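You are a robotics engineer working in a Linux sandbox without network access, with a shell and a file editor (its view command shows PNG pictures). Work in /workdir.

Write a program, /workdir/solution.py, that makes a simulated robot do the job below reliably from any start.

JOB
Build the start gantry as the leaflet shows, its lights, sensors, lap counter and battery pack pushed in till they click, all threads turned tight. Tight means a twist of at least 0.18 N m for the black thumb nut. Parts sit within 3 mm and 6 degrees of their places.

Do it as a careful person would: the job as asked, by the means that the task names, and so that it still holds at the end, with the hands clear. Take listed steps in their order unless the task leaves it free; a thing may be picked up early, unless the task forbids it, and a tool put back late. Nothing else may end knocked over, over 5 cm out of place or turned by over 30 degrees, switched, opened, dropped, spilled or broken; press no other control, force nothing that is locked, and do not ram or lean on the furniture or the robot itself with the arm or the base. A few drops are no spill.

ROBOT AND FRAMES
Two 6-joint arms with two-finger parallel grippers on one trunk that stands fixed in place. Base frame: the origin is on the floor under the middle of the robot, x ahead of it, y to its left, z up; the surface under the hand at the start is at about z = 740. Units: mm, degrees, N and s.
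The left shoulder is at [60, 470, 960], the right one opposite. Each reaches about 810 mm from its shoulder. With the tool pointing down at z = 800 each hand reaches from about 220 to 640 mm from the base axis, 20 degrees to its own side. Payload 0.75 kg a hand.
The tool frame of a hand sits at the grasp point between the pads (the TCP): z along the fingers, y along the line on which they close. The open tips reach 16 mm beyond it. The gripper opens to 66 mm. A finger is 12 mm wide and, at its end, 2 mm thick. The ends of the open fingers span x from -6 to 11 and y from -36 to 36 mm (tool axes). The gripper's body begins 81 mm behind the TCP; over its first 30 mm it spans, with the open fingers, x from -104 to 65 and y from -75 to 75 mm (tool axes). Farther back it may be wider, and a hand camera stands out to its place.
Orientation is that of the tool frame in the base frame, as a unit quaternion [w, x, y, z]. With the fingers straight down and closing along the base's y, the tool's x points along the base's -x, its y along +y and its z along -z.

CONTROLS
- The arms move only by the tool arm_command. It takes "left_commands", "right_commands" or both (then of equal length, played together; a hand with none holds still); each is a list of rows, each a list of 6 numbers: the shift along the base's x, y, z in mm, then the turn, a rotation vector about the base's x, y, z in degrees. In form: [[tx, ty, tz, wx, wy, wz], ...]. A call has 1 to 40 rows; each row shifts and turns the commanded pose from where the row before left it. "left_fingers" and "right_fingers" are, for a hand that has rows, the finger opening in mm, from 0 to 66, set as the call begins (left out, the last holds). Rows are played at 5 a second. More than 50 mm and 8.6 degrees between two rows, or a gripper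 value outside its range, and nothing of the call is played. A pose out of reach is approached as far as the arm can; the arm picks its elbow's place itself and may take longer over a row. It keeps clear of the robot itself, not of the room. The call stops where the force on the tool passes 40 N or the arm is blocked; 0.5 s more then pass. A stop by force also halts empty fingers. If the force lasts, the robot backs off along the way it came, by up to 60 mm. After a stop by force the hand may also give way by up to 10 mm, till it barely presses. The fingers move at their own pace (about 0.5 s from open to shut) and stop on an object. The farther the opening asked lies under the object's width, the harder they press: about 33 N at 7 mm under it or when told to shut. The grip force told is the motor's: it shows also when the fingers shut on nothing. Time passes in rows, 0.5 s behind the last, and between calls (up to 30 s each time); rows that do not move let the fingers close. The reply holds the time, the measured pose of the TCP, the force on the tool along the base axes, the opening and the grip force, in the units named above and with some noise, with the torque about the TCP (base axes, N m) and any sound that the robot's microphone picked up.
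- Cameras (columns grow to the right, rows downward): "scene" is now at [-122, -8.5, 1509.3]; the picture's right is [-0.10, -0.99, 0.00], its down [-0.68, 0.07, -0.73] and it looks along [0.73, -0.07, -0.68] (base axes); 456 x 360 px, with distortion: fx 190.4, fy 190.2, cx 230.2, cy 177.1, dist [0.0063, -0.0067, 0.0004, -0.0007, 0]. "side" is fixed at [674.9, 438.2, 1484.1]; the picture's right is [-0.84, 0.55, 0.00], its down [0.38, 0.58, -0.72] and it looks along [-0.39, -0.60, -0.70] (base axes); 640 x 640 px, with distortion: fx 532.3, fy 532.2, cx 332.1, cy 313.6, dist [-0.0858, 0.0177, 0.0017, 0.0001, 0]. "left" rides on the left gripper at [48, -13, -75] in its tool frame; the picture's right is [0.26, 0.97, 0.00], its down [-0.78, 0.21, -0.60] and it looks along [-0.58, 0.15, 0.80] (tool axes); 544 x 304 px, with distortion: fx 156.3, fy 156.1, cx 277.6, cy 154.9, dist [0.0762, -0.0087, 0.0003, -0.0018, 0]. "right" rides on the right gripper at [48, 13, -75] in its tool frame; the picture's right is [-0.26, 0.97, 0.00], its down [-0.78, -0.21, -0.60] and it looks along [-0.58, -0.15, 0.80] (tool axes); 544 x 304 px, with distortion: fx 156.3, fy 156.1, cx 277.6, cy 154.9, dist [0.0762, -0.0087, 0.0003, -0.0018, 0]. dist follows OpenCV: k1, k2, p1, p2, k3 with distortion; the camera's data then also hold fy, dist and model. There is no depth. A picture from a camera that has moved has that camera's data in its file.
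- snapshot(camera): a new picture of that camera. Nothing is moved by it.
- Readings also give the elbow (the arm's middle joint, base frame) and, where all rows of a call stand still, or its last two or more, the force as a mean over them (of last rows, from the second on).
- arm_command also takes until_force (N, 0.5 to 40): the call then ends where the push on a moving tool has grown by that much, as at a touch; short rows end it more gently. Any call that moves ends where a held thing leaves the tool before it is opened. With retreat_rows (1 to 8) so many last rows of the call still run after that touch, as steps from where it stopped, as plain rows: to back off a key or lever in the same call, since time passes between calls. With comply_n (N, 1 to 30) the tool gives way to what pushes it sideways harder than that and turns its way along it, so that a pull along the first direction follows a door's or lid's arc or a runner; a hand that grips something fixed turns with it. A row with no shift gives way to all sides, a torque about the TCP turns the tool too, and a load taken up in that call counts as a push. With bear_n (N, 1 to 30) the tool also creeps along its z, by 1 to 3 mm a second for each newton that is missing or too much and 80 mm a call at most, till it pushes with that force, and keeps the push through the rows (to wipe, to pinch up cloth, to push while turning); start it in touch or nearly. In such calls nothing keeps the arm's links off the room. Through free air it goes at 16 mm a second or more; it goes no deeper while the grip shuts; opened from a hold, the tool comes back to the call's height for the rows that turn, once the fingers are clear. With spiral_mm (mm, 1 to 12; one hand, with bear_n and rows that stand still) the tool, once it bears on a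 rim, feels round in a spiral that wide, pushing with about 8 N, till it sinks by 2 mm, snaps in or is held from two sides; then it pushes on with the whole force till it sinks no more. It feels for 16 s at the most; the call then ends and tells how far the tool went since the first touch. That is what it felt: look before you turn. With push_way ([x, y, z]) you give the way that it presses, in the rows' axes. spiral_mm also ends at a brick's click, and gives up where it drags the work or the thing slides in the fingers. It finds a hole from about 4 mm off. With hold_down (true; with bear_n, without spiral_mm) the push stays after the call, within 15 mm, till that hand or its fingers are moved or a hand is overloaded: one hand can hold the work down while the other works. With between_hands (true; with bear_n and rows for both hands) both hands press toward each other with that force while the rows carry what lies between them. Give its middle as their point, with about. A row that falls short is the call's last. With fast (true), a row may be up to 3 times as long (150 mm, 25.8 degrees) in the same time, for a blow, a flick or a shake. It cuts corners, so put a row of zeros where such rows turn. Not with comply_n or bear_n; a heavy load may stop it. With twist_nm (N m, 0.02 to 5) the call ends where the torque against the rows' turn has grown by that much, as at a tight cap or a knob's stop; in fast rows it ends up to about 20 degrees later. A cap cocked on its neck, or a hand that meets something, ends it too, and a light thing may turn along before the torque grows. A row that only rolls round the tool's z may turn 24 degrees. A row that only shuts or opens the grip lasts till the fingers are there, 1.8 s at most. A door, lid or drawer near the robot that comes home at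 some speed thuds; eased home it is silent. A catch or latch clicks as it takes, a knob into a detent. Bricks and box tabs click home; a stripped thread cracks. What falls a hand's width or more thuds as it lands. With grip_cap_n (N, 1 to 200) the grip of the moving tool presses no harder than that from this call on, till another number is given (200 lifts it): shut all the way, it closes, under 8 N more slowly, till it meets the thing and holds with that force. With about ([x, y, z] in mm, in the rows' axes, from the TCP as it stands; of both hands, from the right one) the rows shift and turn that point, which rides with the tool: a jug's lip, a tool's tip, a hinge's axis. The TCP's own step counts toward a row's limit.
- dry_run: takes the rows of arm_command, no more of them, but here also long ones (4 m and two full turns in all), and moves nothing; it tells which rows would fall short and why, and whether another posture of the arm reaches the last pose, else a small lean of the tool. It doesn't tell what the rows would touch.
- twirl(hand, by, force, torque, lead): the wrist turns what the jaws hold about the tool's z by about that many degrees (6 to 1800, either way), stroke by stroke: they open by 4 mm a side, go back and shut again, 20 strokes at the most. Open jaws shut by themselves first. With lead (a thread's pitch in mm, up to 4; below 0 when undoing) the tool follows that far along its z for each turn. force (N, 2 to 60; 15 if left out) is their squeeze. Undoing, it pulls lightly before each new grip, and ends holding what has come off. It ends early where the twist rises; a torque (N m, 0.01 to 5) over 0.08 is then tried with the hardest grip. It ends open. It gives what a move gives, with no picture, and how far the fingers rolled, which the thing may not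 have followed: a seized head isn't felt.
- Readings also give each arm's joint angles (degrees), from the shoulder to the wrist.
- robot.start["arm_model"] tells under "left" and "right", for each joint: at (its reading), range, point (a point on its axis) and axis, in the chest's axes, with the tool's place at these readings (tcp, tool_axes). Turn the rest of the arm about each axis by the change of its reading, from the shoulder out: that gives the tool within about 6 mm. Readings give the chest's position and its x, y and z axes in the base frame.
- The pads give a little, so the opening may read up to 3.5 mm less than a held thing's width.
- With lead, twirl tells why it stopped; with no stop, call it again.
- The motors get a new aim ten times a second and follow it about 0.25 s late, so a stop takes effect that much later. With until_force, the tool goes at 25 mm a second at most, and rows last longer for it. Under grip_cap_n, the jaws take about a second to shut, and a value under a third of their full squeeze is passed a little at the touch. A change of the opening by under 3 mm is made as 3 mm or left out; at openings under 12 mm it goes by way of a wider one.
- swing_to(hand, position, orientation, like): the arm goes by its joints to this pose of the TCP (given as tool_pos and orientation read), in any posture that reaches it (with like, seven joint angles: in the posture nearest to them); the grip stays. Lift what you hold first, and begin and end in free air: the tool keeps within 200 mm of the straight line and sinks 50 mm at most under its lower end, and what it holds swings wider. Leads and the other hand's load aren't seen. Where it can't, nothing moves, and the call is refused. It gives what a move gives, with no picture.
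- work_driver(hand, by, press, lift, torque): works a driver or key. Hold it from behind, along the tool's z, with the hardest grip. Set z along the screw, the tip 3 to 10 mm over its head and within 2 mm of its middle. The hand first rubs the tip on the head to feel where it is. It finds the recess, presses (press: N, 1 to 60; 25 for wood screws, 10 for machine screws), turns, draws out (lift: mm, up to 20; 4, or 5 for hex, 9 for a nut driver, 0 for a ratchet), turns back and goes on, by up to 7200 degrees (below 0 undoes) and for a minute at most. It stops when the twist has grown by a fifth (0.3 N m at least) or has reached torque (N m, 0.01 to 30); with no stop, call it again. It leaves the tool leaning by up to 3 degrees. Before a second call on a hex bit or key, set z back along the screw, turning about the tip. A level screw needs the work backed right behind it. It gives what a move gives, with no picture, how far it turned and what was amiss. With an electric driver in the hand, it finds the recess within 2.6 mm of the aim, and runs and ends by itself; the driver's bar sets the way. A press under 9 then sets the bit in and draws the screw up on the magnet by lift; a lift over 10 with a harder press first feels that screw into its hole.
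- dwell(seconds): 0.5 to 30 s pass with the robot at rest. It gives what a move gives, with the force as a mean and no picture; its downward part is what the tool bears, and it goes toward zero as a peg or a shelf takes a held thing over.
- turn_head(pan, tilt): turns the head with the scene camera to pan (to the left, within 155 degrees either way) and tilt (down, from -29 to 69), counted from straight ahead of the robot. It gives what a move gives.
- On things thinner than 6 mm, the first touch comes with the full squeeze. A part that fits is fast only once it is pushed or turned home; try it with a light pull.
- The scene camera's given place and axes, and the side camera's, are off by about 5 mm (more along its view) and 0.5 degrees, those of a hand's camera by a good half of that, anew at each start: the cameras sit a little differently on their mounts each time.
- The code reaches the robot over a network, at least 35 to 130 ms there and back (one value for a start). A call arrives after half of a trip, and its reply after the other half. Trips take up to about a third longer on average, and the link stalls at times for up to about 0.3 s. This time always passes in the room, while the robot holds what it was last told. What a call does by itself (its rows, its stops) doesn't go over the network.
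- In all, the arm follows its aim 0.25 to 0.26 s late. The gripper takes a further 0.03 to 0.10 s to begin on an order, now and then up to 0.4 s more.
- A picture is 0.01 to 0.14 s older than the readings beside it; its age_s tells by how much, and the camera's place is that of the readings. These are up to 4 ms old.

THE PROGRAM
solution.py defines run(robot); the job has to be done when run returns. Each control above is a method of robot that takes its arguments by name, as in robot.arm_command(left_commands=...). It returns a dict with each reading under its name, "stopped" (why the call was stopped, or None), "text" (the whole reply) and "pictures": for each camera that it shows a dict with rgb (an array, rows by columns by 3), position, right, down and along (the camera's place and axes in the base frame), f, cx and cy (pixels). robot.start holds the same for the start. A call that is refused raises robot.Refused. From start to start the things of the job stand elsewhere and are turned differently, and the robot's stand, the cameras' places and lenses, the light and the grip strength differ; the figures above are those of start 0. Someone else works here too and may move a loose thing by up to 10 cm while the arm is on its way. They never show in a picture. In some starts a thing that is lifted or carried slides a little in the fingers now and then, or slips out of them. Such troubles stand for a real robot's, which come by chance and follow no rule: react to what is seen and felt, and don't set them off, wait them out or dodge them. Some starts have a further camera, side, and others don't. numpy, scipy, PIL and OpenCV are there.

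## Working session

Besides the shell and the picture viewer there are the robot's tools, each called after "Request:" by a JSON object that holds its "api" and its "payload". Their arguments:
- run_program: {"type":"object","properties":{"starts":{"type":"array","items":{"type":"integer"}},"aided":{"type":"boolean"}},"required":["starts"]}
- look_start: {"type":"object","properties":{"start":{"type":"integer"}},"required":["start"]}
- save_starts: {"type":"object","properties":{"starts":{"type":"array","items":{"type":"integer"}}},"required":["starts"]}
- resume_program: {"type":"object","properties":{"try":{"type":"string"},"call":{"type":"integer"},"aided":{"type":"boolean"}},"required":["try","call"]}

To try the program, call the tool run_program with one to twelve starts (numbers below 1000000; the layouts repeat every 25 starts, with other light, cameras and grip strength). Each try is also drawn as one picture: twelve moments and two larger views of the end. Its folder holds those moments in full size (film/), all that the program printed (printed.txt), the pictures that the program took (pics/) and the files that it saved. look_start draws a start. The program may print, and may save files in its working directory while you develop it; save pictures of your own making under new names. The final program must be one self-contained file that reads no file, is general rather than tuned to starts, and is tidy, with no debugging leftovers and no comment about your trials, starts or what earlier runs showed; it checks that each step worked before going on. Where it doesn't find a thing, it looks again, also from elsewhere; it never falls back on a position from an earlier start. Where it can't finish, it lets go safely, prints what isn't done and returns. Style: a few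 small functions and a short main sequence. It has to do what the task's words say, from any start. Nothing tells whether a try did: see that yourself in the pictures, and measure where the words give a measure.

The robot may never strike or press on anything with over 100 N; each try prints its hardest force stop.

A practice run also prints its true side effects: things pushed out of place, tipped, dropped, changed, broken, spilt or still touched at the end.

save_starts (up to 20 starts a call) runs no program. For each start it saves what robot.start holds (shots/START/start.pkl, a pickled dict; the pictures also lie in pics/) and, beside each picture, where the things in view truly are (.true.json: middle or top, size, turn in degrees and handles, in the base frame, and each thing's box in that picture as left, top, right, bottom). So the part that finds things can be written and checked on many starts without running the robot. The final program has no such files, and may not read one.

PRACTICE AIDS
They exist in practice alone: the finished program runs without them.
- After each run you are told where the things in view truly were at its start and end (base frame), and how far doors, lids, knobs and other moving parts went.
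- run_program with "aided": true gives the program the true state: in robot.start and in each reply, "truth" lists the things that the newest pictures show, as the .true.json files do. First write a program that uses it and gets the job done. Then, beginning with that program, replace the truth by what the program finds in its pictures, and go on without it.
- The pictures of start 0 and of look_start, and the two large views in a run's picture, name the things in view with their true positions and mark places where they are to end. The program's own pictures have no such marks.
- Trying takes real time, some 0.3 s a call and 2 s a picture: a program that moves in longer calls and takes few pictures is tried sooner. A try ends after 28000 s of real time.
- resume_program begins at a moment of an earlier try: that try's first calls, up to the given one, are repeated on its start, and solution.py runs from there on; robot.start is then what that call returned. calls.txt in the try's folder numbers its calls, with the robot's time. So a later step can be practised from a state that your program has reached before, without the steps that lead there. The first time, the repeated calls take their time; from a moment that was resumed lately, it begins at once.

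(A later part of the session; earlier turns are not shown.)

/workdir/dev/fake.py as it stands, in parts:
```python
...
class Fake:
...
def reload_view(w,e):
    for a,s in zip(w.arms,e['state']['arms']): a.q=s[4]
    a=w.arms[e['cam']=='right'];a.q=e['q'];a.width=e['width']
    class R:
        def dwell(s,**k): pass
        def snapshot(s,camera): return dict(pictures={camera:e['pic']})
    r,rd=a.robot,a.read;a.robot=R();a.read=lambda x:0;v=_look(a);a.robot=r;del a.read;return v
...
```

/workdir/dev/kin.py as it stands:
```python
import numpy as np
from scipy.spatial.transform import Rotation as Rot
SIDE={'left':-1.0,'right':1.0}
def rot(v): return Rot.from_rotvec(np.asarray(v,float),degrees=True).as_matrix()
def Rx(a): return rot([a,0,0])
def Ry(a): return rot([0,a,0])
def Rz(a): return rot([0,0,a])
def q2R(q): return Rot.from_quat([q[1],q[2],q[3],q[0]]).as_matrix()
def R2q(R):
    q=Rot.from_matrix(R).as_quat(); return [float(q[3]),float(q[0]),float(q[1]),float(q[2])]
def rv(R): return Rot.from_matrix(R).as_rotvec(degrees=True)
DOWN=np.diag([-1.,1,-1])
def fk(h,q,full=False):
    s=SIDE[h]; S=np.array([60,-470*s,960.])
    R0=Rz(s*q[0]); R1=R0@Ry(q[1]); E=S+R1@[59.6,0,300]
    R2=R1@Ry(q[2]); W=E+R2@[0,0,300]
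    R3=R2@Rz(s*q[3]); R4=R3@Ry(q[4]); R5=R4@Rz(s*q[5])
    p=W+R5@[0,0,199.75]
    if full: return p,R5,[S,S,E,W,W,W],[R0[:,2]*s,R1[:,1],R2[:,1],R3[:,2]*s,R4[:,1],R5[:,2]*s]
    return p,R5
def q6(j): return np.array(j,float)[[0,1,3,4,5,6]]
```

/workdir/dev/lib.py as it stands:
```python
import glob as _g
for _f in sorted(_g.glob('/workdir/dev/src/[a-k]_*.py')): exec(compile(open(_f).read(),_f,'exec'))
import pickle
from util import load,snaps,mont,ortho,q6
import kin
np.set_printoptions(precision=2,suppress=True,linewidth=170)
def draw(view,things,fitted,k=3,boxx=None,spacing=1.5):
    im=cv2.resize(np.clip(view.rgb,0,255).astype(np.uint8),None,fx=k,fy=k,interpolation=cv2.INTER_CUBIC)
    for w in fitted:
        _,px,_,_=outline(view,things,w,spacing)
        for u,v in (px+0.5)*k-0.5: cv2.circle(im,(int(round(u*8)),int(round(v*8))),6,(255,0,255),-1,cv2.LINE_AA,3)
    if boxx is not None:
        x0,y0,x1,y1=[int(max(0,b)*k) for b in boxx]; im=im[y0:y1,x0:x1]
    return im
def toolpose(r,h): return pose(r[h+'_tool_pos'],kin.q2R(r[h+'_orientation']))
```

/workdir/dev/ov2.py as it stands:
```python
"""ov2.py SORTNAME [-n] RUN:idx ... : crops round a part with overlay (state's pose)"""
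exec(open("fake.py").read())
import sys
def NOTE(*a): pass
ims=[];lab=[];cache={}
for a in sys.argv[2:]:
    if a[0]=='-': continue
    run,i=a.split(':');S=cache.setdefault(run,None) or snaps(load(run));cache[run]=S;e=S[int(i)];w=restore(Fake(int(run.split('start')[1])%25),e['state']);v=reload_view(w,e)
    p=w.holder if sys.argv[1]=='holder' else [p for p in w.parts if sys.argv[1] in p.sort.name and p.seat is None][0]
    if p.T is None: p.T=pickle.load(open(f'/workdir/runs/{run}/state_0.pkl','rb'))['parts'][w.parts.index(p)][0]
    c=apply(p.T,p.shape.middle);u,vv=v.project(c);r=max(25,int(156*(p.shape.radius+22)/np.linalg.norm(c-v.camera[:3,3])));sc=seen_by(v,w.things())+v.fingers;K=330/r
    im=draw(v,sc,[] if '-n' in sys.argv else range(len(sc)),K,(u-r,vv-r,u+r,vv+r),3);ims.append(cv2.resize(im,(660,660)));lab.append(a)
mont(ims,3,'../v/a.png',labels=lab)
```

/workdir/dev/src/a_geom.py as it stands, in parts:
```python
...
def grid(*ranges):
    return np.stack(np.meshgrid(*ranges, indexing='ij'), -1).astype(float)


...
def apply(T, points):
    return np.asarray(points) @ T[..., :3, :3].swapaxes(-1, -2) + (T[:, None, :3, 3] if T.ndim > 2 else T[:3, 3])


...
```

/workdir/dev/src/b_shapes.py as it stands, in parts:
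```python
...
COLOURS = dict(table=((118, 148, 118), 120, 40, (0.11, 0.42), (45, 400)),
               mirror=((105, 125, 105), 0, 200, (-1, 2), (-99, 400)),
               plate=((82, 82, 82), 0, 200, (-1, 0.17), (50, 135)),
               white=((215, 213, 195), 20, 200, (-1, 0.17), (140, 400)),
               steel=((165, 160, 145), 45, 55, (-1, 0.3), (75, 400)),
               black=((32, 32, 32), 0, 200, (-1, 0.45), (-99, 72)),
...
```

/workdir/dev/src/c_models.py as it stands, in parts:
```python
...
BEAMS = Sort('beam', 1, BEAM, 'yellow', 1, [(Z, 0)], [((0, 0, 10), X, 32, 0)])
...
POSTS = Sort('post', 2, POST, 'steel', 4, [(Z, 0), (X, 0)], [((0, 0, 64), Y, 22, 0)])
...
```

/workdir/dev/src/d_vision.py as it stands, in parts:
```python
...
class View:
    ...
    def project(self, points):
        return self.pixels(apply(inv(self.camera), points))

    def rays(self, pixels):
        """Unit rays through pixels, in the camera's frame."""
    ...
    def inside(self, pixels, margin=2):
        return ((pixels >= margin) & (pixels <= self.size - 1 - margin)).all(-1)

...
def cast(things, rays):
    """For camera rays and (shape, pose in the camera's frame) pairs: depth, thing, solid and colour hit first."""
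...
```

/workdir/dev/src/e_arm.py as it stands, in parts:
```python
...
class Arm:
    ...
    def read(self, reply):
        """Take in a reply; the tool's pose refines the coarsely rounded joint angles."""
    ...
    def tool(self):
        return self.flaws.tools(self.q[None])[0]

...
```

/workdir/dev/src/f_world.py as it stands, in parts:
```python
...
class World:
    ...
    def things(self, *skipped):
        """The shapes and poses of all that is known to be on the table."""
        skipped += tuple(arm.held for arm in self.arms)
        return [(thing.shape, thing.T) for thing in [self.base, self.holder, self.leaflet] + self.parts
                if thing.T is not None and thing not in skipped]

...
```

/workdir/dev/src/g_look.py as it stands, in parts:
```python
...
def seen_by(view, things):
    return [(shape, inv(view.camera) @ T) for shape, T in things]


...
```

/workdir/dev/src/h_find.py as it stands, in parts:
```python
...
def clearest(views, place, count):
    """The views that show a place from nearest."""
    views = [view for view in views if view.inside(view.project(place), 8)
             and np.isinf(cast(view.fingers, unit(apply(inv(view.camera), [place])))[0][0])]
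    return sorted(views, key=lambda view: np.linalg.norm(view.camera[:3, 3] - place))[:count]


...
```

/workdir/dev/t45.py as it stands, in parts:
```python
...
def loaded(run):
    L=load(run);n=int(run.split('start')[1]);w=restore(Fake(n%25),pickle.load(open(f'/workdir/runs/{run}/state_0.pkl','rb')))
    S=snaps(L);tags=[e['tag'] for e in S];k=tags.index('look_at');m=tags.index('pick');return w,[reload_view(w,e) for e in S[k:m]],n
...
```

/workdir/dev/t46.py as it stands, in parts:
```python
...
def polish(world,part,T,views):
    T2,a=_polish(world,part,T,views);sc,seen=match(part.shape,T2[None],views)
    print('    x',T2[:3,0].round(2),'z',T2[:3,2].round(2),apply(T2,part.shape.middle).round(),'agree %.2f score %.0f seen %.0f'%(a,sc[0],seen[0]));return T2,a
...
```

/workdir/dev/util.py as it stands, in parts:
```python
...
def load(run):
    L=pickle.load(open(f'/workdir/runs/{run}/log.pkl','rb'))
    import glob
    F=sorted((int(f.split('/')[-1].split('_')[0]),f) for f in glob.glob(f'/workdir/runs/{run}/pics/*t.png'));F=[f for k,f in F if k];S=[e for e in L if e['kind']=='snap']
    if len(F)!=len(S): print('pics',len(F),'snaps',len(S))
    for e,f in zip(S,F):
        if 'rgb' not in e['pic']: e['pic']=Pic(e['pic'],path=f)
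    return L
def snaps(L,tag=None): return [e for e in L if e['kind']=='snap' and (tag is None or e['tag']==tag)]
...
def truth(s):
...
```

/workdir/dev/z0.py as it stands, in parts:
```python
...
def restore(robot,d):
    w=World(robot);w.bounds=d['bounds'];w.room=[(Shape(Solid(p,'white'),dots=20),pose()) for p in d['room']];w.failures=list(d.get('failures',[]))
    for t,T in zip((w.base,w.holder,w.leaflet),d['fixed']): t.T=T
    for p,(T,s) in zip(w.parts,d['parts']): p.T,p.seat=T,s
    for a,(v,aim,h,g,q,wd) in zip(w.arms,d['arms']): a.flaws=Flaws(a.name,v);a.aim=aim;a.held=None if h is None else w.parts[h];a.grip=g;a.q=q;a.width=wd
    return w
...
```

```bash
cd /workdir/dev; cat ov.py; cat fake.py | head -60; python ov.py 023_start126 2 105 106
```

```text
"""ov.py RUN k idx... : overlays of the snaps (negative k: no overlay)"""
exec(open("fake.py").read())
import sys
run=sys.argv[1];k=float(sys.argv[2]);L=load(run);S=snaps(L);n=int(run.split('start')[1])
if len(sys.argv)<4: print([(i,e['tag'],e['cam'][0]) for i,e in enumerate(S)]);sys.exit()
def NOTE(*a): pass
ims=[]
for i in map(int,sys.argv[3:]):
    e=S[i];w=restore(Fake(n%25),e['state']);v=reload_view(w,e);a=w.arms[e['cam']=='right'];th=[]
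    if a.held: check_grip(a,v);th=[(a.held.shape,a.held.T)]
    if e['tag'] in('take_aim','slide_in','tighten'):
        try: B=sight_gantry(a,v,apply(inv(w.base.T),a.tool[:3,3]-20*Z))
        except Trouble: B=w.base.T
        w.base.T=B
        for p in w.parts:
            if p.seat is not None: p.T=B@p.seat
    sc=seen_by(v,th+w.things())+v.fingers;K=abs(k)
    ims.append(draw(v,sc,range(len(sc)) if k>0 else [],K,(190,50,370,220) if K>3.5 else (90,0,454,304) if K>2 else None,2.5))
mont(ims,3 if K>3.5 else 2,'../v/a.png',labels=sys.argv[3:])
exec(open("lib.py").read())
exec(open('z0.py').read().replace("open('notes.txt','w',buffering=1)","__import__('sys').stdout"))
class Fake:
    class Refused(Exception): pass
    def __init__(s,n=1): s.start=pickle.load(open(f'/workdir/shots/{n}/start.pkl','rb'));s.n=s.t=0
    def turn_head(s,**k): pass
    def snapshot(s,camera): s.pic=s.start['pictures'][camera];return s.start
import util
def reload_view(w,e):
    for a,s in zip(w.arms,e['state']['arms']): a.q=s[4]
    a=w.arms[e['cam']=='right'];a.q=e['q'];a.width=e['width']
    class R:
        def dwell(s,**k): pass
        def snapshot(s,camera): return dict(pictures={camera:e['pic']})
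    r,rd=a.robot,a.read;a.robot=R();a.read=lambda x:0;v=_look(a);a.robot=r;del a.read;return v
def surveyed(run):
    L=load(run);n=int(run.split('start')[1]);w=restore(Fake(n%25),pickle.load(open(f'/workdir/runs/{run}/state_survey.pkl','rb')));w.room=w.room[:3]
    S=snaps(L);k=[e['tag'] for e in S].index('look_at');return w,[reload_view(w,e) for e in S[k:]],n
def truths(run):
    import re
    txt=open(f'/workdir/runs/{run}/printed.txt').read()
    return util.truth(int(run.split('start')[1]))
```

View /workdir/v/a.png

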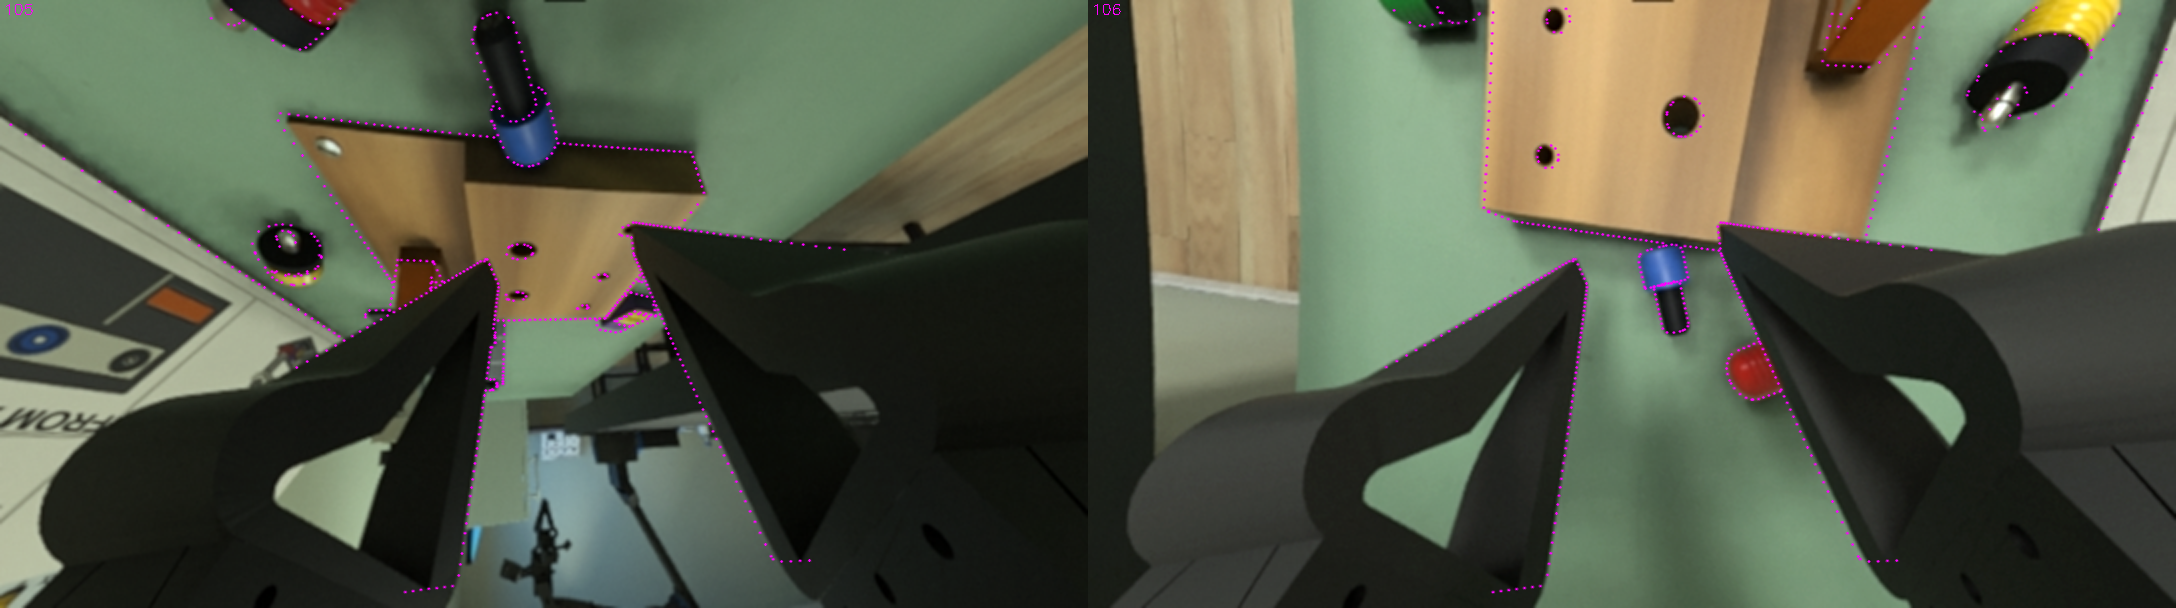

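```bash
cd /workdir/dev; ls ../runs | tr '\n' ' '; echo; cat all30.sh t30.py t45.py lib.py; grep -l "crack" ../runs/*/notes.txt; du -sh ../runs; df -h /workdir | tail -1
```

```text
003_start0 004_start3 005_start1 005_start14 005_start2 006_start1 007_start1 007_start3 007_start6 008_start0 008_start18 009_start18 009_start43 010_start18 010_start43 011_start18 011_start43 012_start1 012_start26 013_start1 014_start43 015_start43 016_start43 017_start43 018_start43 019_start100 019_start101 019_start102 019_start103 019_start104 019_start105 019_start107 019_start109 019_start111 019_start112 019_start113 019_start116 020_start104 021_start104 022_start100 022_start101 022_start103 022_start104 023_start126 023_start127 023_start130 023_start131 023_start133 023_start134 023_start135 023_start136 023_start137 023_start138 
(python t30.py 100 101 102 103 104 105 > /tmp/a.txt 2>&1 &  python t30.py 107 109 111 112 113 116 > /tmp/b.txt 2>&1; wait); cat /tmp/a.txt /tmp/b.txt | sed -E 's/ \[(-[0-9.]+|0\.[0-3][0-9])\]//g'
exec(open("fake.py").read())
import sys
NAMES={'gantry beam':'beam','gantry post':'post','black thumb nut':'thumb nut','red start light':'red light','yellow start light':'yellow light','green start light':'green light'}
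for run in sys.argv[1:]:
    w,V,n=surveyed('019_start'+run);t=time.process_time();DEBUG.clear()
    place_fixtures(w,V);t1=time.process_time()-t
    low,high=w.bounds.copy();low[0]=180
    search(w,w.parts,V,low,high);tr=util.truth(n);b=[x for x in tr if x['name']=='start line base'][0]['centre'];M=pose([b[0],b[1],740])@inv(w.base.T)
    print(run,'cpu %.1f %.1f'%(t1,time.process_time()-t),[(round(float(d[1]),2),d[2][[0,1,5]].round().tolist()) for d in DEBUG[:2]]);out=[]
    for name,found in DEBUG[2:]:
        C=np.array([x['centre'] for x in tr if NAMES.get(x['name'],x['name'])==name]+[[0,0,0]]);sort=[s for s in SORTS if s.name==name][0];s=name[:4]+':'
        for q,T in found:
            if T is None: continue
            e=np.linalg.norm(C-apply(M@T,sort.shape.middle),axis=1).min();used=any(p.T is T for p in w.parts)
            s+=' %.2f(%.0f)'%(q,e) if used else ' [%.2f]'%q if e>10 else ' [%.2f ok!]'%q
            if used and e>3.5: s+='!!'
        out.append(s+' MISSING'*sum(p.T is None and p.sort is sort for p in w.parts))
    print('   ',' | '.join(out));pickle.dump(state(w),open(f'/workdir/runs/019_start{run}/state_found.pkl','wb'))
exec(open("fake.py").read())
import sys
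def NOTE(*a): pass
def loaded(run):
    L=load(run);n=int(run.split('start')[1]);w=restore(Fake(n%25),pickle.load(open(f'/workdir/runs/{run}/state_0.pkl','rb')))
    S=snaps(L);tags=[e['tag'] for e in S];k=tags.index('look_at');m=tags.index('pick');return w,[reload_view(w,e) for e in S[k:m]],n
if __name__=='__main__':
  for run in sys.argv[1:]:
    w,views,n=loaded(run)
    for p in [p for p in w.parts if p.sort is NUTS]:
        mid=apply(p.T,NUT.middle);vs=clearest(views,mid,4);out=[]
        for v in vs: v.explain(seen_by(v,w.things(p))+v.fingers)
        for up in (Z,-Z):
            T0=resting(NUT,align(up,Z),mid);T,a=polish(w,p,T0,vs);sc,seen=match(NUT,T[None],vs)
            out.append('a %.2f m %.2f dz %.1f'%(a,sc[0]/(seen[0]+20),T[2,3]-T0[2,3]))
        print(run,int(p.T[2,2].round()),mid.round(),out,[int(np.linalg.norm(v.camera[:3,3]-mid)) for v in vs])
import glob as _g
for _f in sorted(_g.glob('/workdir/dev/src/[a-k]_*.py')): exec(compile(open(_f).read(),_f,'exec'))
import pickle
from util import load,snaps,mont,ortho,q6
import kin
np.set_printoptions(precision=2,suppress=True,linewidth=170)
def draw(view,things,fitted,k=3,boxx=None,spacing=1.5):
    im=cv2.resize(np.clip(view.rgb,0,255).astype(np.uint8),None,fx=k,fy=k,interpolation=cv2.INTER_CUBIC)
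    for w in fitted:
        _,px,_,_=outline(view,things,w,spacing)
        for u,v in (px+0.5)*k-0.5: cv2.circle(im,(int(round(u*8)),int(round(v*8))),6,(255,0,255),-1,cv2.LINE_AA,3)
    if boxx is not None:
        x0,y0,x1,y1=[int(max(0,b)*k) for b in boxx]; im=im[y0:y1,x0:x1]
    return im
def toolpose(r,h): return pose(r[h+'_tool_pos'],kin.q2R(r[h+'_orientation']))
1.2G	../runs
/dev/vda        252G  2.8G   79G   4% /
```

```bash
cd /workdir/dev; cat util.py | head -40; python - <<'E'
import util,pickle
for t in util.truth(1): print(t)
L=pickle.load(open('/workdir/runs/023_start137/log.pkl','rb'))
S=[e for e in L if e['kind']=='snap'];print(S[15]['truth'])
E
ls ../shots | tr '\n' ' '
```

```text
import pickle,cv2,numpy as np
class Pic(dict):
    def __missing__(s,k): return cv2.imread(s['path'])[:,:,::-1].copy()
def load(run):
    L=pickle.load(open(f'/workdir/runs/{run}/log.pkl','rb'))
    import glob
    F=sorted((int(f.split('/')[-1].split('_')[0]),f) for f in glob.glob(f'/workdir/runs/{run}/pics/*t.png'));F=[f for k,f in F if k];S=[e for e in L if e['kind']=='snap']
    if len(F)!=len(S): print('pics',len(F),'snaps',len(S))
    for e,f in zip(S,F):
        if 'rgb' not in e['pic']: e['pic']=Pic(e['pic'],path=f)
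    return L
def snaps(L,tag=None): return [e for e in L if e['kind']=='snap' and (tag is None or e['tag']==tag)]
def mont(ims,cols,path,k=1,labels=None):
    ims=[cv2.resize(np.ascontiguousarray(i),None,fx=k,fy=k,interpolation=cv2.INTER_CUBIC) for i in ims]
    H=max(i.shape[0] for i in ims);W=max(i.shape[1] for i in ims)
    rows=(len(ims)+cols-1)//cols
    M=np.zeros((rows*H,cols*W,3),np.uint8)
    for n,i in enumerate(ims):
        y,x=n//cols*H,n%cols*W
        M[y:y+i.shape[0],x:x+i.shape[1]]=i
        cv2.putText(M,str(labels[n] if labels else n),(x+3,y+14),0,0.5,(255,0,255),1)
    cv2.imwrite(path,M[:,:,::-1])
from kin import *
np.set_printoptions(precision=2,suppress=True,linewidth=170)
def camRt(p): return np.array([p['right'],p['down'],p['along']]).T, np.array(p['position'])
def K(p): return np.array([[p['f'],0,p['cx']],[0,p.get('fy',p['f']),p['cy']],[0,0,1]])
def proj(p,X,Rt=None):
    R,t=Rt or camRt(p)
    c=(np.asarray(X,float)-t)@R
    x=c[...,0]/c[...,2];y=c[...,1]/c[...,2];r2=x*x+y*y
    k1,k2,p1,p2,k3=p['dist']
    g=1+k1*r2+k2*r2*r2+k3*r2**3
    u=x*g+2*p1*x*y+p2*(r2+2*x*x);v=y*g+p1*(r2+2*y*y)+2*p2*x*y
    o=np.stack([u*p['f']+p['cx'],v*p.get('fy',p['f'])+p['cy']],-1)
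    o[(c[...,2]<=1)|(r2>6)]=-1e4
    return o
def ortho(p,x0,x1,y0,y1,z,res=0.5,Rt=None):
    xs=np.arange(x1,x0,-res);ys=np.arange(y1,y0,-res)
    X=np.stack(list(np.meshgrid(xs,ys,indexing='ij'))+[np.full((len(xs),len(ys)),z)],-1)
    m=proj(p,X,Rt).astype(np.float32)
{'name': 'gantry beam', 'centre': [262.0, -22.0, 748.0], 'size': [332.0, 32.0, 16.0], 'yaw': -85.0, 'tilt': 0, 'foot_top_z': [740.0, 756.0], 'box': [273, -2, 357, 21]}
{'name': 'gantry post', 'centre': [401.0, 189.0, 793.0], 'size': [22.0, 22.0, 106.0], 'yaw': -120.0, 'tilt': 0, 'foot_top_z': [740.0, 846.0], 'box': [321, 103, 349, 136]}
{'name': 'gantry post', 'centre': [451.0, 248.0, 793.0], 'size': [22.0, 22.0, 106.0], 'yaw': -108.0, 'tilt': 0, 'foot_top_z': [740.0, 846.0], 'box': [336, 132, 355, 144]}
{'name': 'black thumb nut', 'centre': [395.0, 322.0, 747.0], 'size': [26.0, 26.0, 15.0], 'yaw': 41.0, 'tilt': 0, 'foot_top_z': [740.0, 755.0], 'box': [378, 117, 393, 130]}
{'name': 'black thumb nut', 'centre': [268.0, 300.0, 747.0], 'size': [26.0, 26.0, 15.0], 'yaw': 126.0, 'tilt': 0, 'foot_top_z': [740.0, 755.0], 'box': [417, 43, 441, 63]}
{'name': 'lane sensor', 'centre': [378.0, -431.0, 750.0], 'size': [20.0, 20.0, 38.0], 'yaw': -69.0, 'tilt': 90, 'foot_top_z': [740.0, 760.0]}
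{'name': 'lane sensor', 'centre': [254.0, -434.0, 750.0], 'size': [20.0, 20.0, 38.0], 'yaw': 68.0, 'tilt': 90, 'foot_top_z': [740.0, 760.0]}
{'name': 'red start light', 'centre': [429.0, -453.0, 752.0], 'size': [24.0, 24.0, 44.0], 'yaw': 144.0, 'tilt': 94, 'foot_top_z': [736.0, 767.0]}
{'name': 'yellow start light', 'centre': [487.0, -337.0, 752.0], 'size': [24.0, 24.0, 44.0], 'yaw': 139.0, 'tilt': 94, 'foot_top_z': [736.0, 767.0], 'box': [1, 63, 49, 88]}
{'name': 'green start light', 'centre': [267.0, -325.0, 752.0], 'size': [24.0, 24.0, 44.0], 'yaw': 122.0, 'tilt': 94, 'foot_top_z': [736.0, 767.0]}
{'name': 'lap counter', 'centre': [428.0, -314.0, 769.0], 'size': [54.0, 18.0, 46.0], 'yaw': -90.0, 'tilt': 0, 'foot_top_z': [746.0, 792.0], 'box': [-25, 22, 43, 55]}
{'name': 'battery pack', 'centre': [269.0, -246.0, 749.0], 'size': [26.0, 18.0, 48.0], 'yaw': -24.0, 'tilt': 90, 'foot_top_z': [740.0, 757.0]}
{'name': 'start line base', 'centre': [435.0, -65.0, 753.0], 'size': [350.0, 110.0, 26.0], 'yaw': -90.0, 'tilt': 0, 'foot_top_z': [740.0, 766.0], 'box': [72, 18, 298, 137]}
{'name': 'leaflet', 'centre': [626.0, -285.0, 873.0], 'size': [420.0, 193.0, 265.0], 'yaw': -90.0, 'tilt': 0, 'foot_top_z': [740.0, 1005.0], 'box': [-26, 83, 201, 314]}
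[{'name': 'gantry beam', 'centre': [319.0, -95.0, 748.0], 'size': [332.0, 32.0, 16.0], 'yaw': -99.0, 'tilt': 0, 'foot_top_z': [740.0, 756.0]}, {'name': 'gantry post', 'centre': [333.0, 189.0, 793.0], 'size': [22.0, 22.0, 106.0], 'yaw': -75.0, 'tilt': 0, 'foot_top_z': [740.0, 846.0]}, {'name': 'gantry post', 'centre': [484.0, 201.0, 793.0], 'size': [22.0, 22.0, 106.0], 'yaw': -82.0, 'tilt': 0, 'foot_top_z': [740.0, 846.0]}, {'name': 'black thumb nut', 'centre': [395.0, 221.0, 747.0], 'size': [26.0, 26.0, 15.0], 'yaw': -108.0, 'tilt': 0, 'foot_top_z': [740.0, 755.0]}, {'name': 'black thumb nut', 'centre': [445.0, 273.0, 747.0], 'size': [26.0, 26.0, 15.0], 'yaw': -27.0, 'tilt': 0, 'foot_top_z': [740.0, 755.0]}, {'name': 'lane sensor', 'centre': [291.0, 107.0, 750.0], 'size': [20.0, 20.0, 38.0], 'yaw': 164.0, 'tilt': 90, 'foot_top_z': [740.0, 760.0]}, {'name': 'lane sensor', 'centre': [385.0, -489.0, 750.0], 'size': [20.0, 20.0, 38.0], 'yaw': -137.0, 'tilt': 90, 'foot_top_z': [740.0, 760.0]}, {'name': 'red start light', 'centre': [269.0, -411.0, 752.0], 'size': [24.0, 24.0, 44.0], 'yaw': 157.0, 'tilt': 94, 'foot_top_z': [736.0, 767.0]}, {'name': 'yellow start light', 'centre': [439.0, -479.0, 752.0], 'size': [24.0, 24.0, 44.0], 'yaw': 87.0, 'tilt': 94, 'foot_top_z': [736.0, 767.0]}, {'name': 'green start light', 'centre': [277.0, -308.0, 752.0], 'size': [24.0, 24.0, 44.0], 'yaw': 73.0, 'tilt': 94, 'foot_top_z': [736.0, 767.0]}, {'name': 'lap counter', 'centre': [405.0, -336.0, 766.0], 'size': [54.0, 18.0, 46.0], 'yaw': -90.0, 'tilt': 24, 'foot_top_z': [741.0, 790.0]}, {'name': 'battery pack', 'centre': [486.0, -309.0, 749.0], 'size': [26.0, 18.0, 48.0], 'yaw': 33.0, 'tilt': 90, 'foot_top_z': [740.0, 757.0]}, {'name': 'start line base', 'centre': [435.0, -65.0, 753.0], 'size':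 [350.0, 110.0, 26.0], 'yaw': -90.0, 'tilt': 0, 'foot_top_z': [740.0, 766.0]}, {'name': 'leaflet', 'centre': [626.0, -285.0, 873.0], 'size': [420.0, 193.0, 265.0], 'yaw': -90.0, 'tilt': 0, 'foot_top_z': [740.0, 1005.0]}]
0 1 10 11 12 13 14 15 16 17 18 19 2 20 21 22 23 24 3 4 5 6 7 8 9 
```

```bash
cd /workdir/dev; python - <<'E'
import util
for r in ['023_start126','023_start137','023_start130','023_start127','023_start138']:
    S=util.snaps(util.load(r));print(r,[(i,e['tag'][:4]) for i,e in enumerate(S) if e['tag']!='look_at'][-22:])
E
grep -n -B1 "pick lap" ../runs/023_start1{26,37,27,38}/notes.txt | cut -c1-170 | head -50
```

```text
023_start126 [(109, 'take'), (110, 'take'), (111, 'take'), (112, 'pick'), (113, 'take'), (114, 'take'), (115, 'take'), (116, 'pick'), (117, 'take'), (118, 'take'), (119, 'take'), (120, 'pick'), (121, 'set_'), (122, 'pick'), (123, 'take'), (124, 'take'), (125, 'take'), (126, 'pick'), (168, 'pick'), (210, 'pick'), (289, 'pick'), (368, 'pick')]
023_start137 [(114, 'take'), (115, 'take'), (116, 'pick'), (117, 'take'), (118, 'take'), (119, 'take'), (120, 'pick'), (121, 'take'), (122, 'take'), (123, 'take'), (124, 'pick'), (125, 'take'), (126, 'take'), (127, 'take'), (128, 'pick'), (133, 'pick'), (155, 'pick'), (160, 'pick'), (165, 'pick'), (170, 'pick'), (175, 'pick'), (180, 'pick')]
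023_start130 [(43, 'take'), (44, 'take'), (45, 'take'), (46, 'insp'), (47, 'pick'), (48, 'take'), (49, 'take'), (50, 'take'), (51, 'insp'), (52, 'tigh'), (53, 'tigh'), (54, 'tigh'), (55, 'tigh'), (56, 'tigh'), (57, 'tigh'), (58, 'tigh'), (59, 'tigh'), (60, 'tigh'), (61, 'tigh'), (62, 'tigh'), (63, 'tigh'), (64, 'tigh')]
023_start127 [(115, 'take'), (116, 'pick'), (117, 'take'), (118, 'take'), (119, 'take'), (120, 'pick'), (124, 'pick'), (125, 'take'), (126, 'take'), (127, 'take'), (128, 'pick'), (129, 'set_'), (130, 'pick'), (131, 'take'), (132, 'take'), (133, 'take'), (134, 'pick'), (135, 'set_'), (136, 'pick'), (137, 'take'), (138, 'take'), (139, 'take')]
023_start138 [(88, 'take'), (89, 'take'), (90, 'take'), (91, 'pick'), (92, 'take'), (93, 'take'), (94, 'take'), (95, 'pick'), (96, 'take'), (97, 'take'), (98, 'take'), (99, 'pick'), (100, 'set_'), (101, 'pick'), (102, 'take'), (103, 'take'), (104, 'take'), (105, 'pick'), (109, 'pick'), (110, 'take'), (111, 'take'), (112, 'take')]
../runs/023_start126/notes.txt-748- # 126 call 764 t 1802.20
../runs/023_start126/notes.txt:749:pick lap counter right lean 35.88 0.58 -0.14 [-3.0, 0.6, -0.4, 2.0, 7.3, -1.0]
--
../runs/023_start126/notes.txt-867- # 168 call 912 t 2115.30
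../runs/023_start126/notes.txt:868:pick lap counter right lean 45.30 0.25 -0.29 [-0.1, -2.7, -1.2, 1.8, -1.7, -0.9]
--
../runs/023_start126/notes.txt-986- # 210 call 1060 t 2433.90
../runs/023_start126/notes.txt:987:pick lap counter right lean 36.19 0.59 -0.39 [-0.8, 1.7, -1.7, 3.8, 1.3, 0.8]
--
../runs/023_start126/notes.txt-1199- # 289 call 1332 t 3004.40
../runs/023_start126/notes.txt:1200:pick lap counter right lean 36.07 0.58 -0.26 [-0.8, 0.8, -1.5, 2.2, 1.9, 0.5]
--
../runs/023_start126/notes.txt-1415- # 368 call 1607 t 3600.70
../runs/023_start126/notes.txt:1416:pick lap counter right lean 36.16 0.56 -0.29 [-1.6, 0.8, -1.6, 3.4, 2.6, 1.2]
--
../runs/023_start137/notes.txt-601- # 128 call 758 t 1793.30
../runs/023_start137/notes.txt:602:pick lap counter right lean 8.01 0.29 0.94 [2.0, -0.4, -0.5, 0.9, -6.1, 0.0]
--
../runs/023_start137/notes.txt-607- # 133 call 775 t 1829.20
../runs/023_start137/notes.txt:608:pick lap counter right lean 7.61 0.23 0.95 [1.3, 0.2, -1.0, -0.4, -2.6, 0.1]
--
../runs/023_start137/notes.txt-615- # 155 call 849 t 1958.40
../runs/023_start137/notes.txt:616:pick lap counter right lean 7.66 0.22 0.95 [1.2, 0.3, -1.3, 0.3, -3.2, 0.3]
--
../runs/023_start137/notes.txt-621- # 160 call 866 t 1997.50
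../runs/023_start137/notes.txt:622:pick lap counter right lean 7.55 0.20 0.95 [1.2, 0.4, -1.1, -0.8, -2.4, -0.1]
--
../runs/023_start137/notes.txt-627- # 165 call 883 t 2035.90
../runs/023_start137/notes.txt:628:pick lap counter right lean 7.65 0.19 0.95 [1.0, 0.4, -1.2, -0.2, -2.6, 0.4]
--
../runs/023_start137/notes.txt-633- # 170 call 900 t 2073.60
../runs/023_start137/notes.txt:634:pick lap counter right lean 7.82 0.22 0.95 [1.1, 0.7, -1.5, -0.5, -2.7, 0.2]
--
../runs/023_start137/notes.txt-639- # 175 call 917 t 2111.90
../runs/023_start137/notes.txt:640:pick lap counter right lean 7.67 0.26 0.94 [0.9, 0.6, -1.4, 0.0, -2.8, 0.2]
--
../runs/023_start137/notes.txt-645- # 180 call 934 t 2150.60
../runs/023_start137/notes.txt:646:pick lap counter right lean 7.79 0.20 0.95 [0.9, 0.2, -1.2, 0.1, -2.6, 0.0]
--
../runs/023_start127/notes.txt-620- # 128 call 800 t 1875.90
../runs/023_start127/notes.txt:621:pick lap counter right lean 15.11 0.73 0.91 [0.5, 0.9, 0.4, -0.2, -1.7, 0.6]
--
../runs/023_start127/notes.txt-632- # 130 call 821 t 1929.20
../runs/023_start127/notes.txt:633:pick lap counter left lean 0.17 0.56 0.49 [0.4, 0.9, -1.9, 0.1, 0.2, 0.2]
--
../runs/023_start138/notes.txt-514- # 99 call 629 t 1448.20
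../runs/023_start138/notes.txt:515:pick lap counter right lean 29.83 0.73 0.84 [-1.5, 1.1, -2.0, -0.0, 0.2, -0.6]
--
../runs/023_start138/notes.txt-526- # 101 call 650 t 1501.20
../runs/023_start138/notes.txt:527:pick lap counter left lean 0.29 0.50 0.49 [2.1, -1.3, -2.5, -0.2, -0.2, 0.2]
```

```bash
cd /workdir/dev; python ov2.py counter 023_start126:126 023_start126:168 023_start137:128 023_start137:131 023_start127:130 023_start138:101
```

```text
(no output)
```

View /workdir/v/a.png

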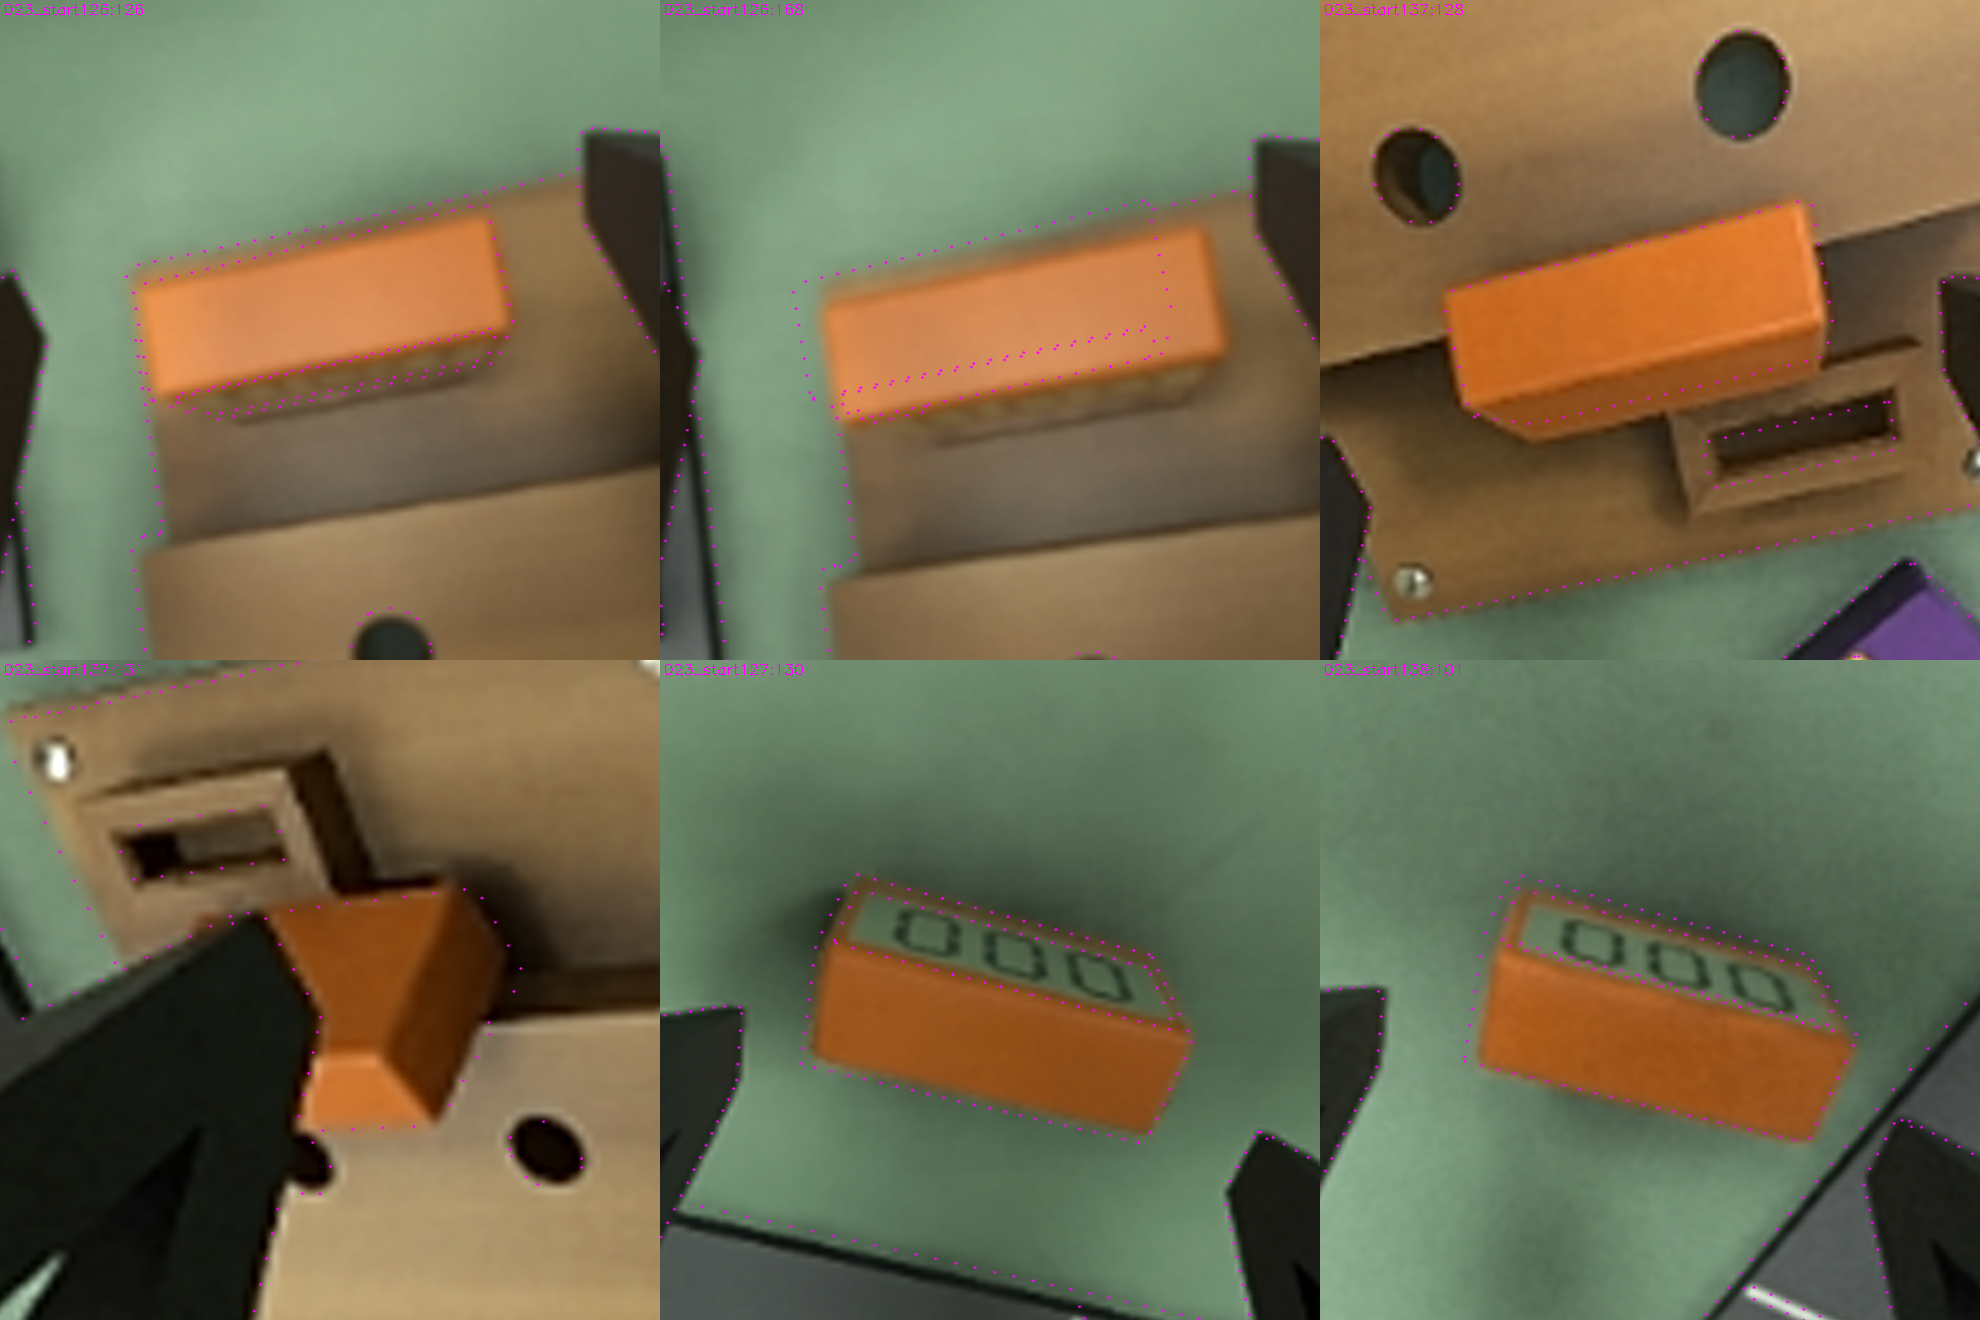

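```bash
cd /workdir/dev; cat > t48.py <<'E'
"""colour statistics per class"""
exec(open("t45.py").read().split("if __name__")[0])
import glob
rows=[]
for run in [r.split('/')[-1] for r in sorted(glob.glob('/workdir/runs/023_*'))]:
    w,views,n=loaded(run);L=load(run);S=snaps(L);jobs=[]
    for p in w.parts:
        if p.sort in(POSTS,BEAMS): continue
        for v in clearest(views,apply(p.T,p.shape.middle),3): jobs.append((w,p,v,0))
    for e in S:
        if e['tag']=='pick':
            w2=restore(Fake(n%25),e['state']);v=reload_view(w2,e);a=w2.arms[e['cam']=='right'];a.q=e['q']
            p=min([p for p in w2.parts if p.seat is None and p.T is not None],key=lambda p:np.linalg.norm(apply(p.T,p.shape.middle)-a.tool[:3,3]+45*Z))
            if p.sort not in(POSTS,BEAMS): p.T,ag=polish(w2,p,p.T,[v]);jobs.append((w2,p,v,1))
    for w2,p,v,close in jobs:
        sc=seen_by(v,[(p.shape,p.T)]+w2.things(p))+v.fingers;c=v.project(apply(p.T,p.shape.middle)).round();r=50
        px=(grid(np.arange(-r,r),np.arange(-r,r))+c).reshape(-1,2);d,th,so,col=cast(sc,v.rays(px));lab=np.where((th==0)&v.inside(px),col,-1).reshape(2*r,2*r)
        hsv=cv2.cvtColor(cv2.GaussianBlur(v.rgb,(0,0),0.6),cv2.COLOR_RGB2HSV)
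        for k in set(lab.ravel())-{-1}:
            m=cv2.erode(np.uint8(lab==k),np.ones((5,5),np.uint8)).ravel()>0
            if m.sum()>3:
                u,vv=px[m].astype(int).T;rows.append((run[-3:],p.sort.name,list(COLOURS)[k],close,hsv[vv,u],v.rgb[vv,u]))
pickle.dump(rows,open('/tmp/cols.pkl','wb'))
E
python t48.py; python - <<'E'
import pickle,numpy as np
np.set_printoptions(precision=2,suppress=True,linewidth=170)
R=pickle.load(open('/tmp/cols.pkl','rb'))
for key in sorted({(r[2],r[1]) for r in R}):
    rs=[r for r in R if (r[2],r[1])==key];M=np.array([np.median(r[4],0) for r in rs]);M[:,0]=(M[:,0]+40)%360-40
    A=np.vstack([r[4][np.random.randint(len(r[4]),size=50)] for r in rs]);A[:,0]=(A[:,0]+40)%360-40
    print(key,len(rs),'rgb',np.median([np.median(r[5],0) for r in rs],0).round(),'H',np.percentile(A[:,0],[2,10,50,90,98]).round(),'S',np.percentile(A[:,1],[2,10,50,90,98]),'V',np.percentile(A[:,2],[2,10,50,90,98]).round())
for r in R:
    if r[2]=='olive': print(r[0],r[3],len(r[4]),np.median(r[5],0).round(),np.median(r[4],0))
E
```

```text
('black', 'green light') 26 rgb [25. 29. 26.] H [ 74. 102. 141. 179. 204.] S [0.02 0.05 0.12 0.24 0.35] V [ 11.  17.  27.  51. 133.]
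('black', 'lane sensor') 65 rgb [30. 33. 33.] H [ 96. 124. 161. 205. 221.] S [0.03 0.05 0.09 0.17 0.26] V [14. 21. 32. 47. 58.]
('black', 'lap counter') 13 rgb [30. 31. 30.] H [-18.  28. 119. 207. 252.] S [0.01 0.02 0.06 0.15 0.23] V [17. 25. 33. 50. 57.]
('black', 'red light') 29 rgb [31. 32. 31.] H [-17.   6. 120. 190. 237.] S [0.02 0.04 0.08 0.21 0.3 ] V [12. 19. 32. 50. 59.]
('black', 'thumb nut') 78 rgb [45. 49. 47.] H [110. 126. 158. 183. 194.] S [0.06 0.07 0.09 0.19 0.3 ] V [ 9. 24. 46. 76. 90.]
('black', 'yellow light') 31 rgb [28. 29. 26.] H [ 50.  56. 113. 179. 217.] S [0.02 0.04 0.1  0.34 0.55] V [13. 19. 29. 45. 51.]
('blue', 'lane sensor') 66 rgb [ 56.  93. 160.] H [212. 216. 218. 220. 221.] S [0.47 0.53 0.64 0.68 0.7 ] V [ 62. 104. 151. 194. 216.]
('green', 'green light') 34 rgb [ 44. 131.  57.] H [117. 126. 129. 131. 132.] S [0.21 0.5  0.67 0.73 0.76] V [ 79. 102. 134. 180. 207.]
('olive', 'lap counter') 8 rgb [103.  93.  63.] H [ 31.  32.  50. 106. 109.] S [0.23 0.26 0.4  0.51 0.55] V [ 59.  69. 108. 121. 126.]
('orange', 'lap counter') 46 rgb [206. 112.  41.] H [24. 25. 26. 28. 31.] S [0.55 0.61 0.79 0.84 0.9 ] V [ 87. 126. 203. 256. 282.]
('purple', 'battery pack') 34 rgb [ 94.  70. 122.] H [ 61. 260. 268. 271. 276.] S [0.14 0.29 0.43 0.48 0.5 ] V [ 33.  50. 123. 169. 176.]
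('red', 'red light') 33 rgb [190.  51.  39.] H [ 3.  4.  5.  7. 10.] S [0.51 0.65 0.78 0.82 0.85] V [ 99. 134. 188. 229. 246.]
('steel', 'green light') 7 rgb [100. 103.  83.] H [62. 63. 73. 97. 99.] S [0.06 0.11 0.21 0.26 0.28] V [ 65.  73. 106. 143. 221.]
('steel', 'red light') 6 rgb [131. 137. 114.] H [66. 73. 78. 87. 99.] S [0.06 0.07 0.13 0.21 0.23] V [ 79.  98. 142. 183. 216.]
('steel', 'yellow light') 6 rgb [107. 111.  88.] H [61. 63. 70. 79. 90.] S [0.08 0.1  0.18 0.24 0.27] V [ 66.  77. 118. 199. 257.]
('white', 'lane sensor') 2 rgb [74. 85. 66.] H [ 91.  93.  97. 101. 104.] S [0.18 0.18 0.22 0.26 0.26] V [ 66.  67.  84. 103. 106.]
('yellow', 'battery pack') 34 rgb [203. 187.  46.] H [49. 50. 52. 54. 65.] S [0.25 0.36 0.77 0.86 0.92] V [ 33. 126. 193. 241. 271.]
('yellow', 'yellow light') 33 rgb [217. 183.  32.] H [48. 49. 50. 51. 54.] S [0.55 0.67 0.83 0.88 0.91] V [ 95. 139. 205. 244. 263.]
126 1 180 [115.  90.  57.] [ 33.6   0.5 115. ]
126 1 73 [118.  94.  64.] [ 32.32   0.46 118.08]
126 1 96 [118.  92.  64.] [ 32.28   0.47 118.07]
126 1 105 [118.  93.  63.] [ 32.97   0.47 117.85]
127 0 293 [58. 71. 50.] [96.46  0.3  70.62]
127 0 399 [59. 71. 47.] [97.34  0.34 70.51]
127 1 351 [79. 97. 72.] [105.29   0.27  93.87]
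138 1 276 [ 90. 110.  85.] [106.64   0.24 106.68]
```

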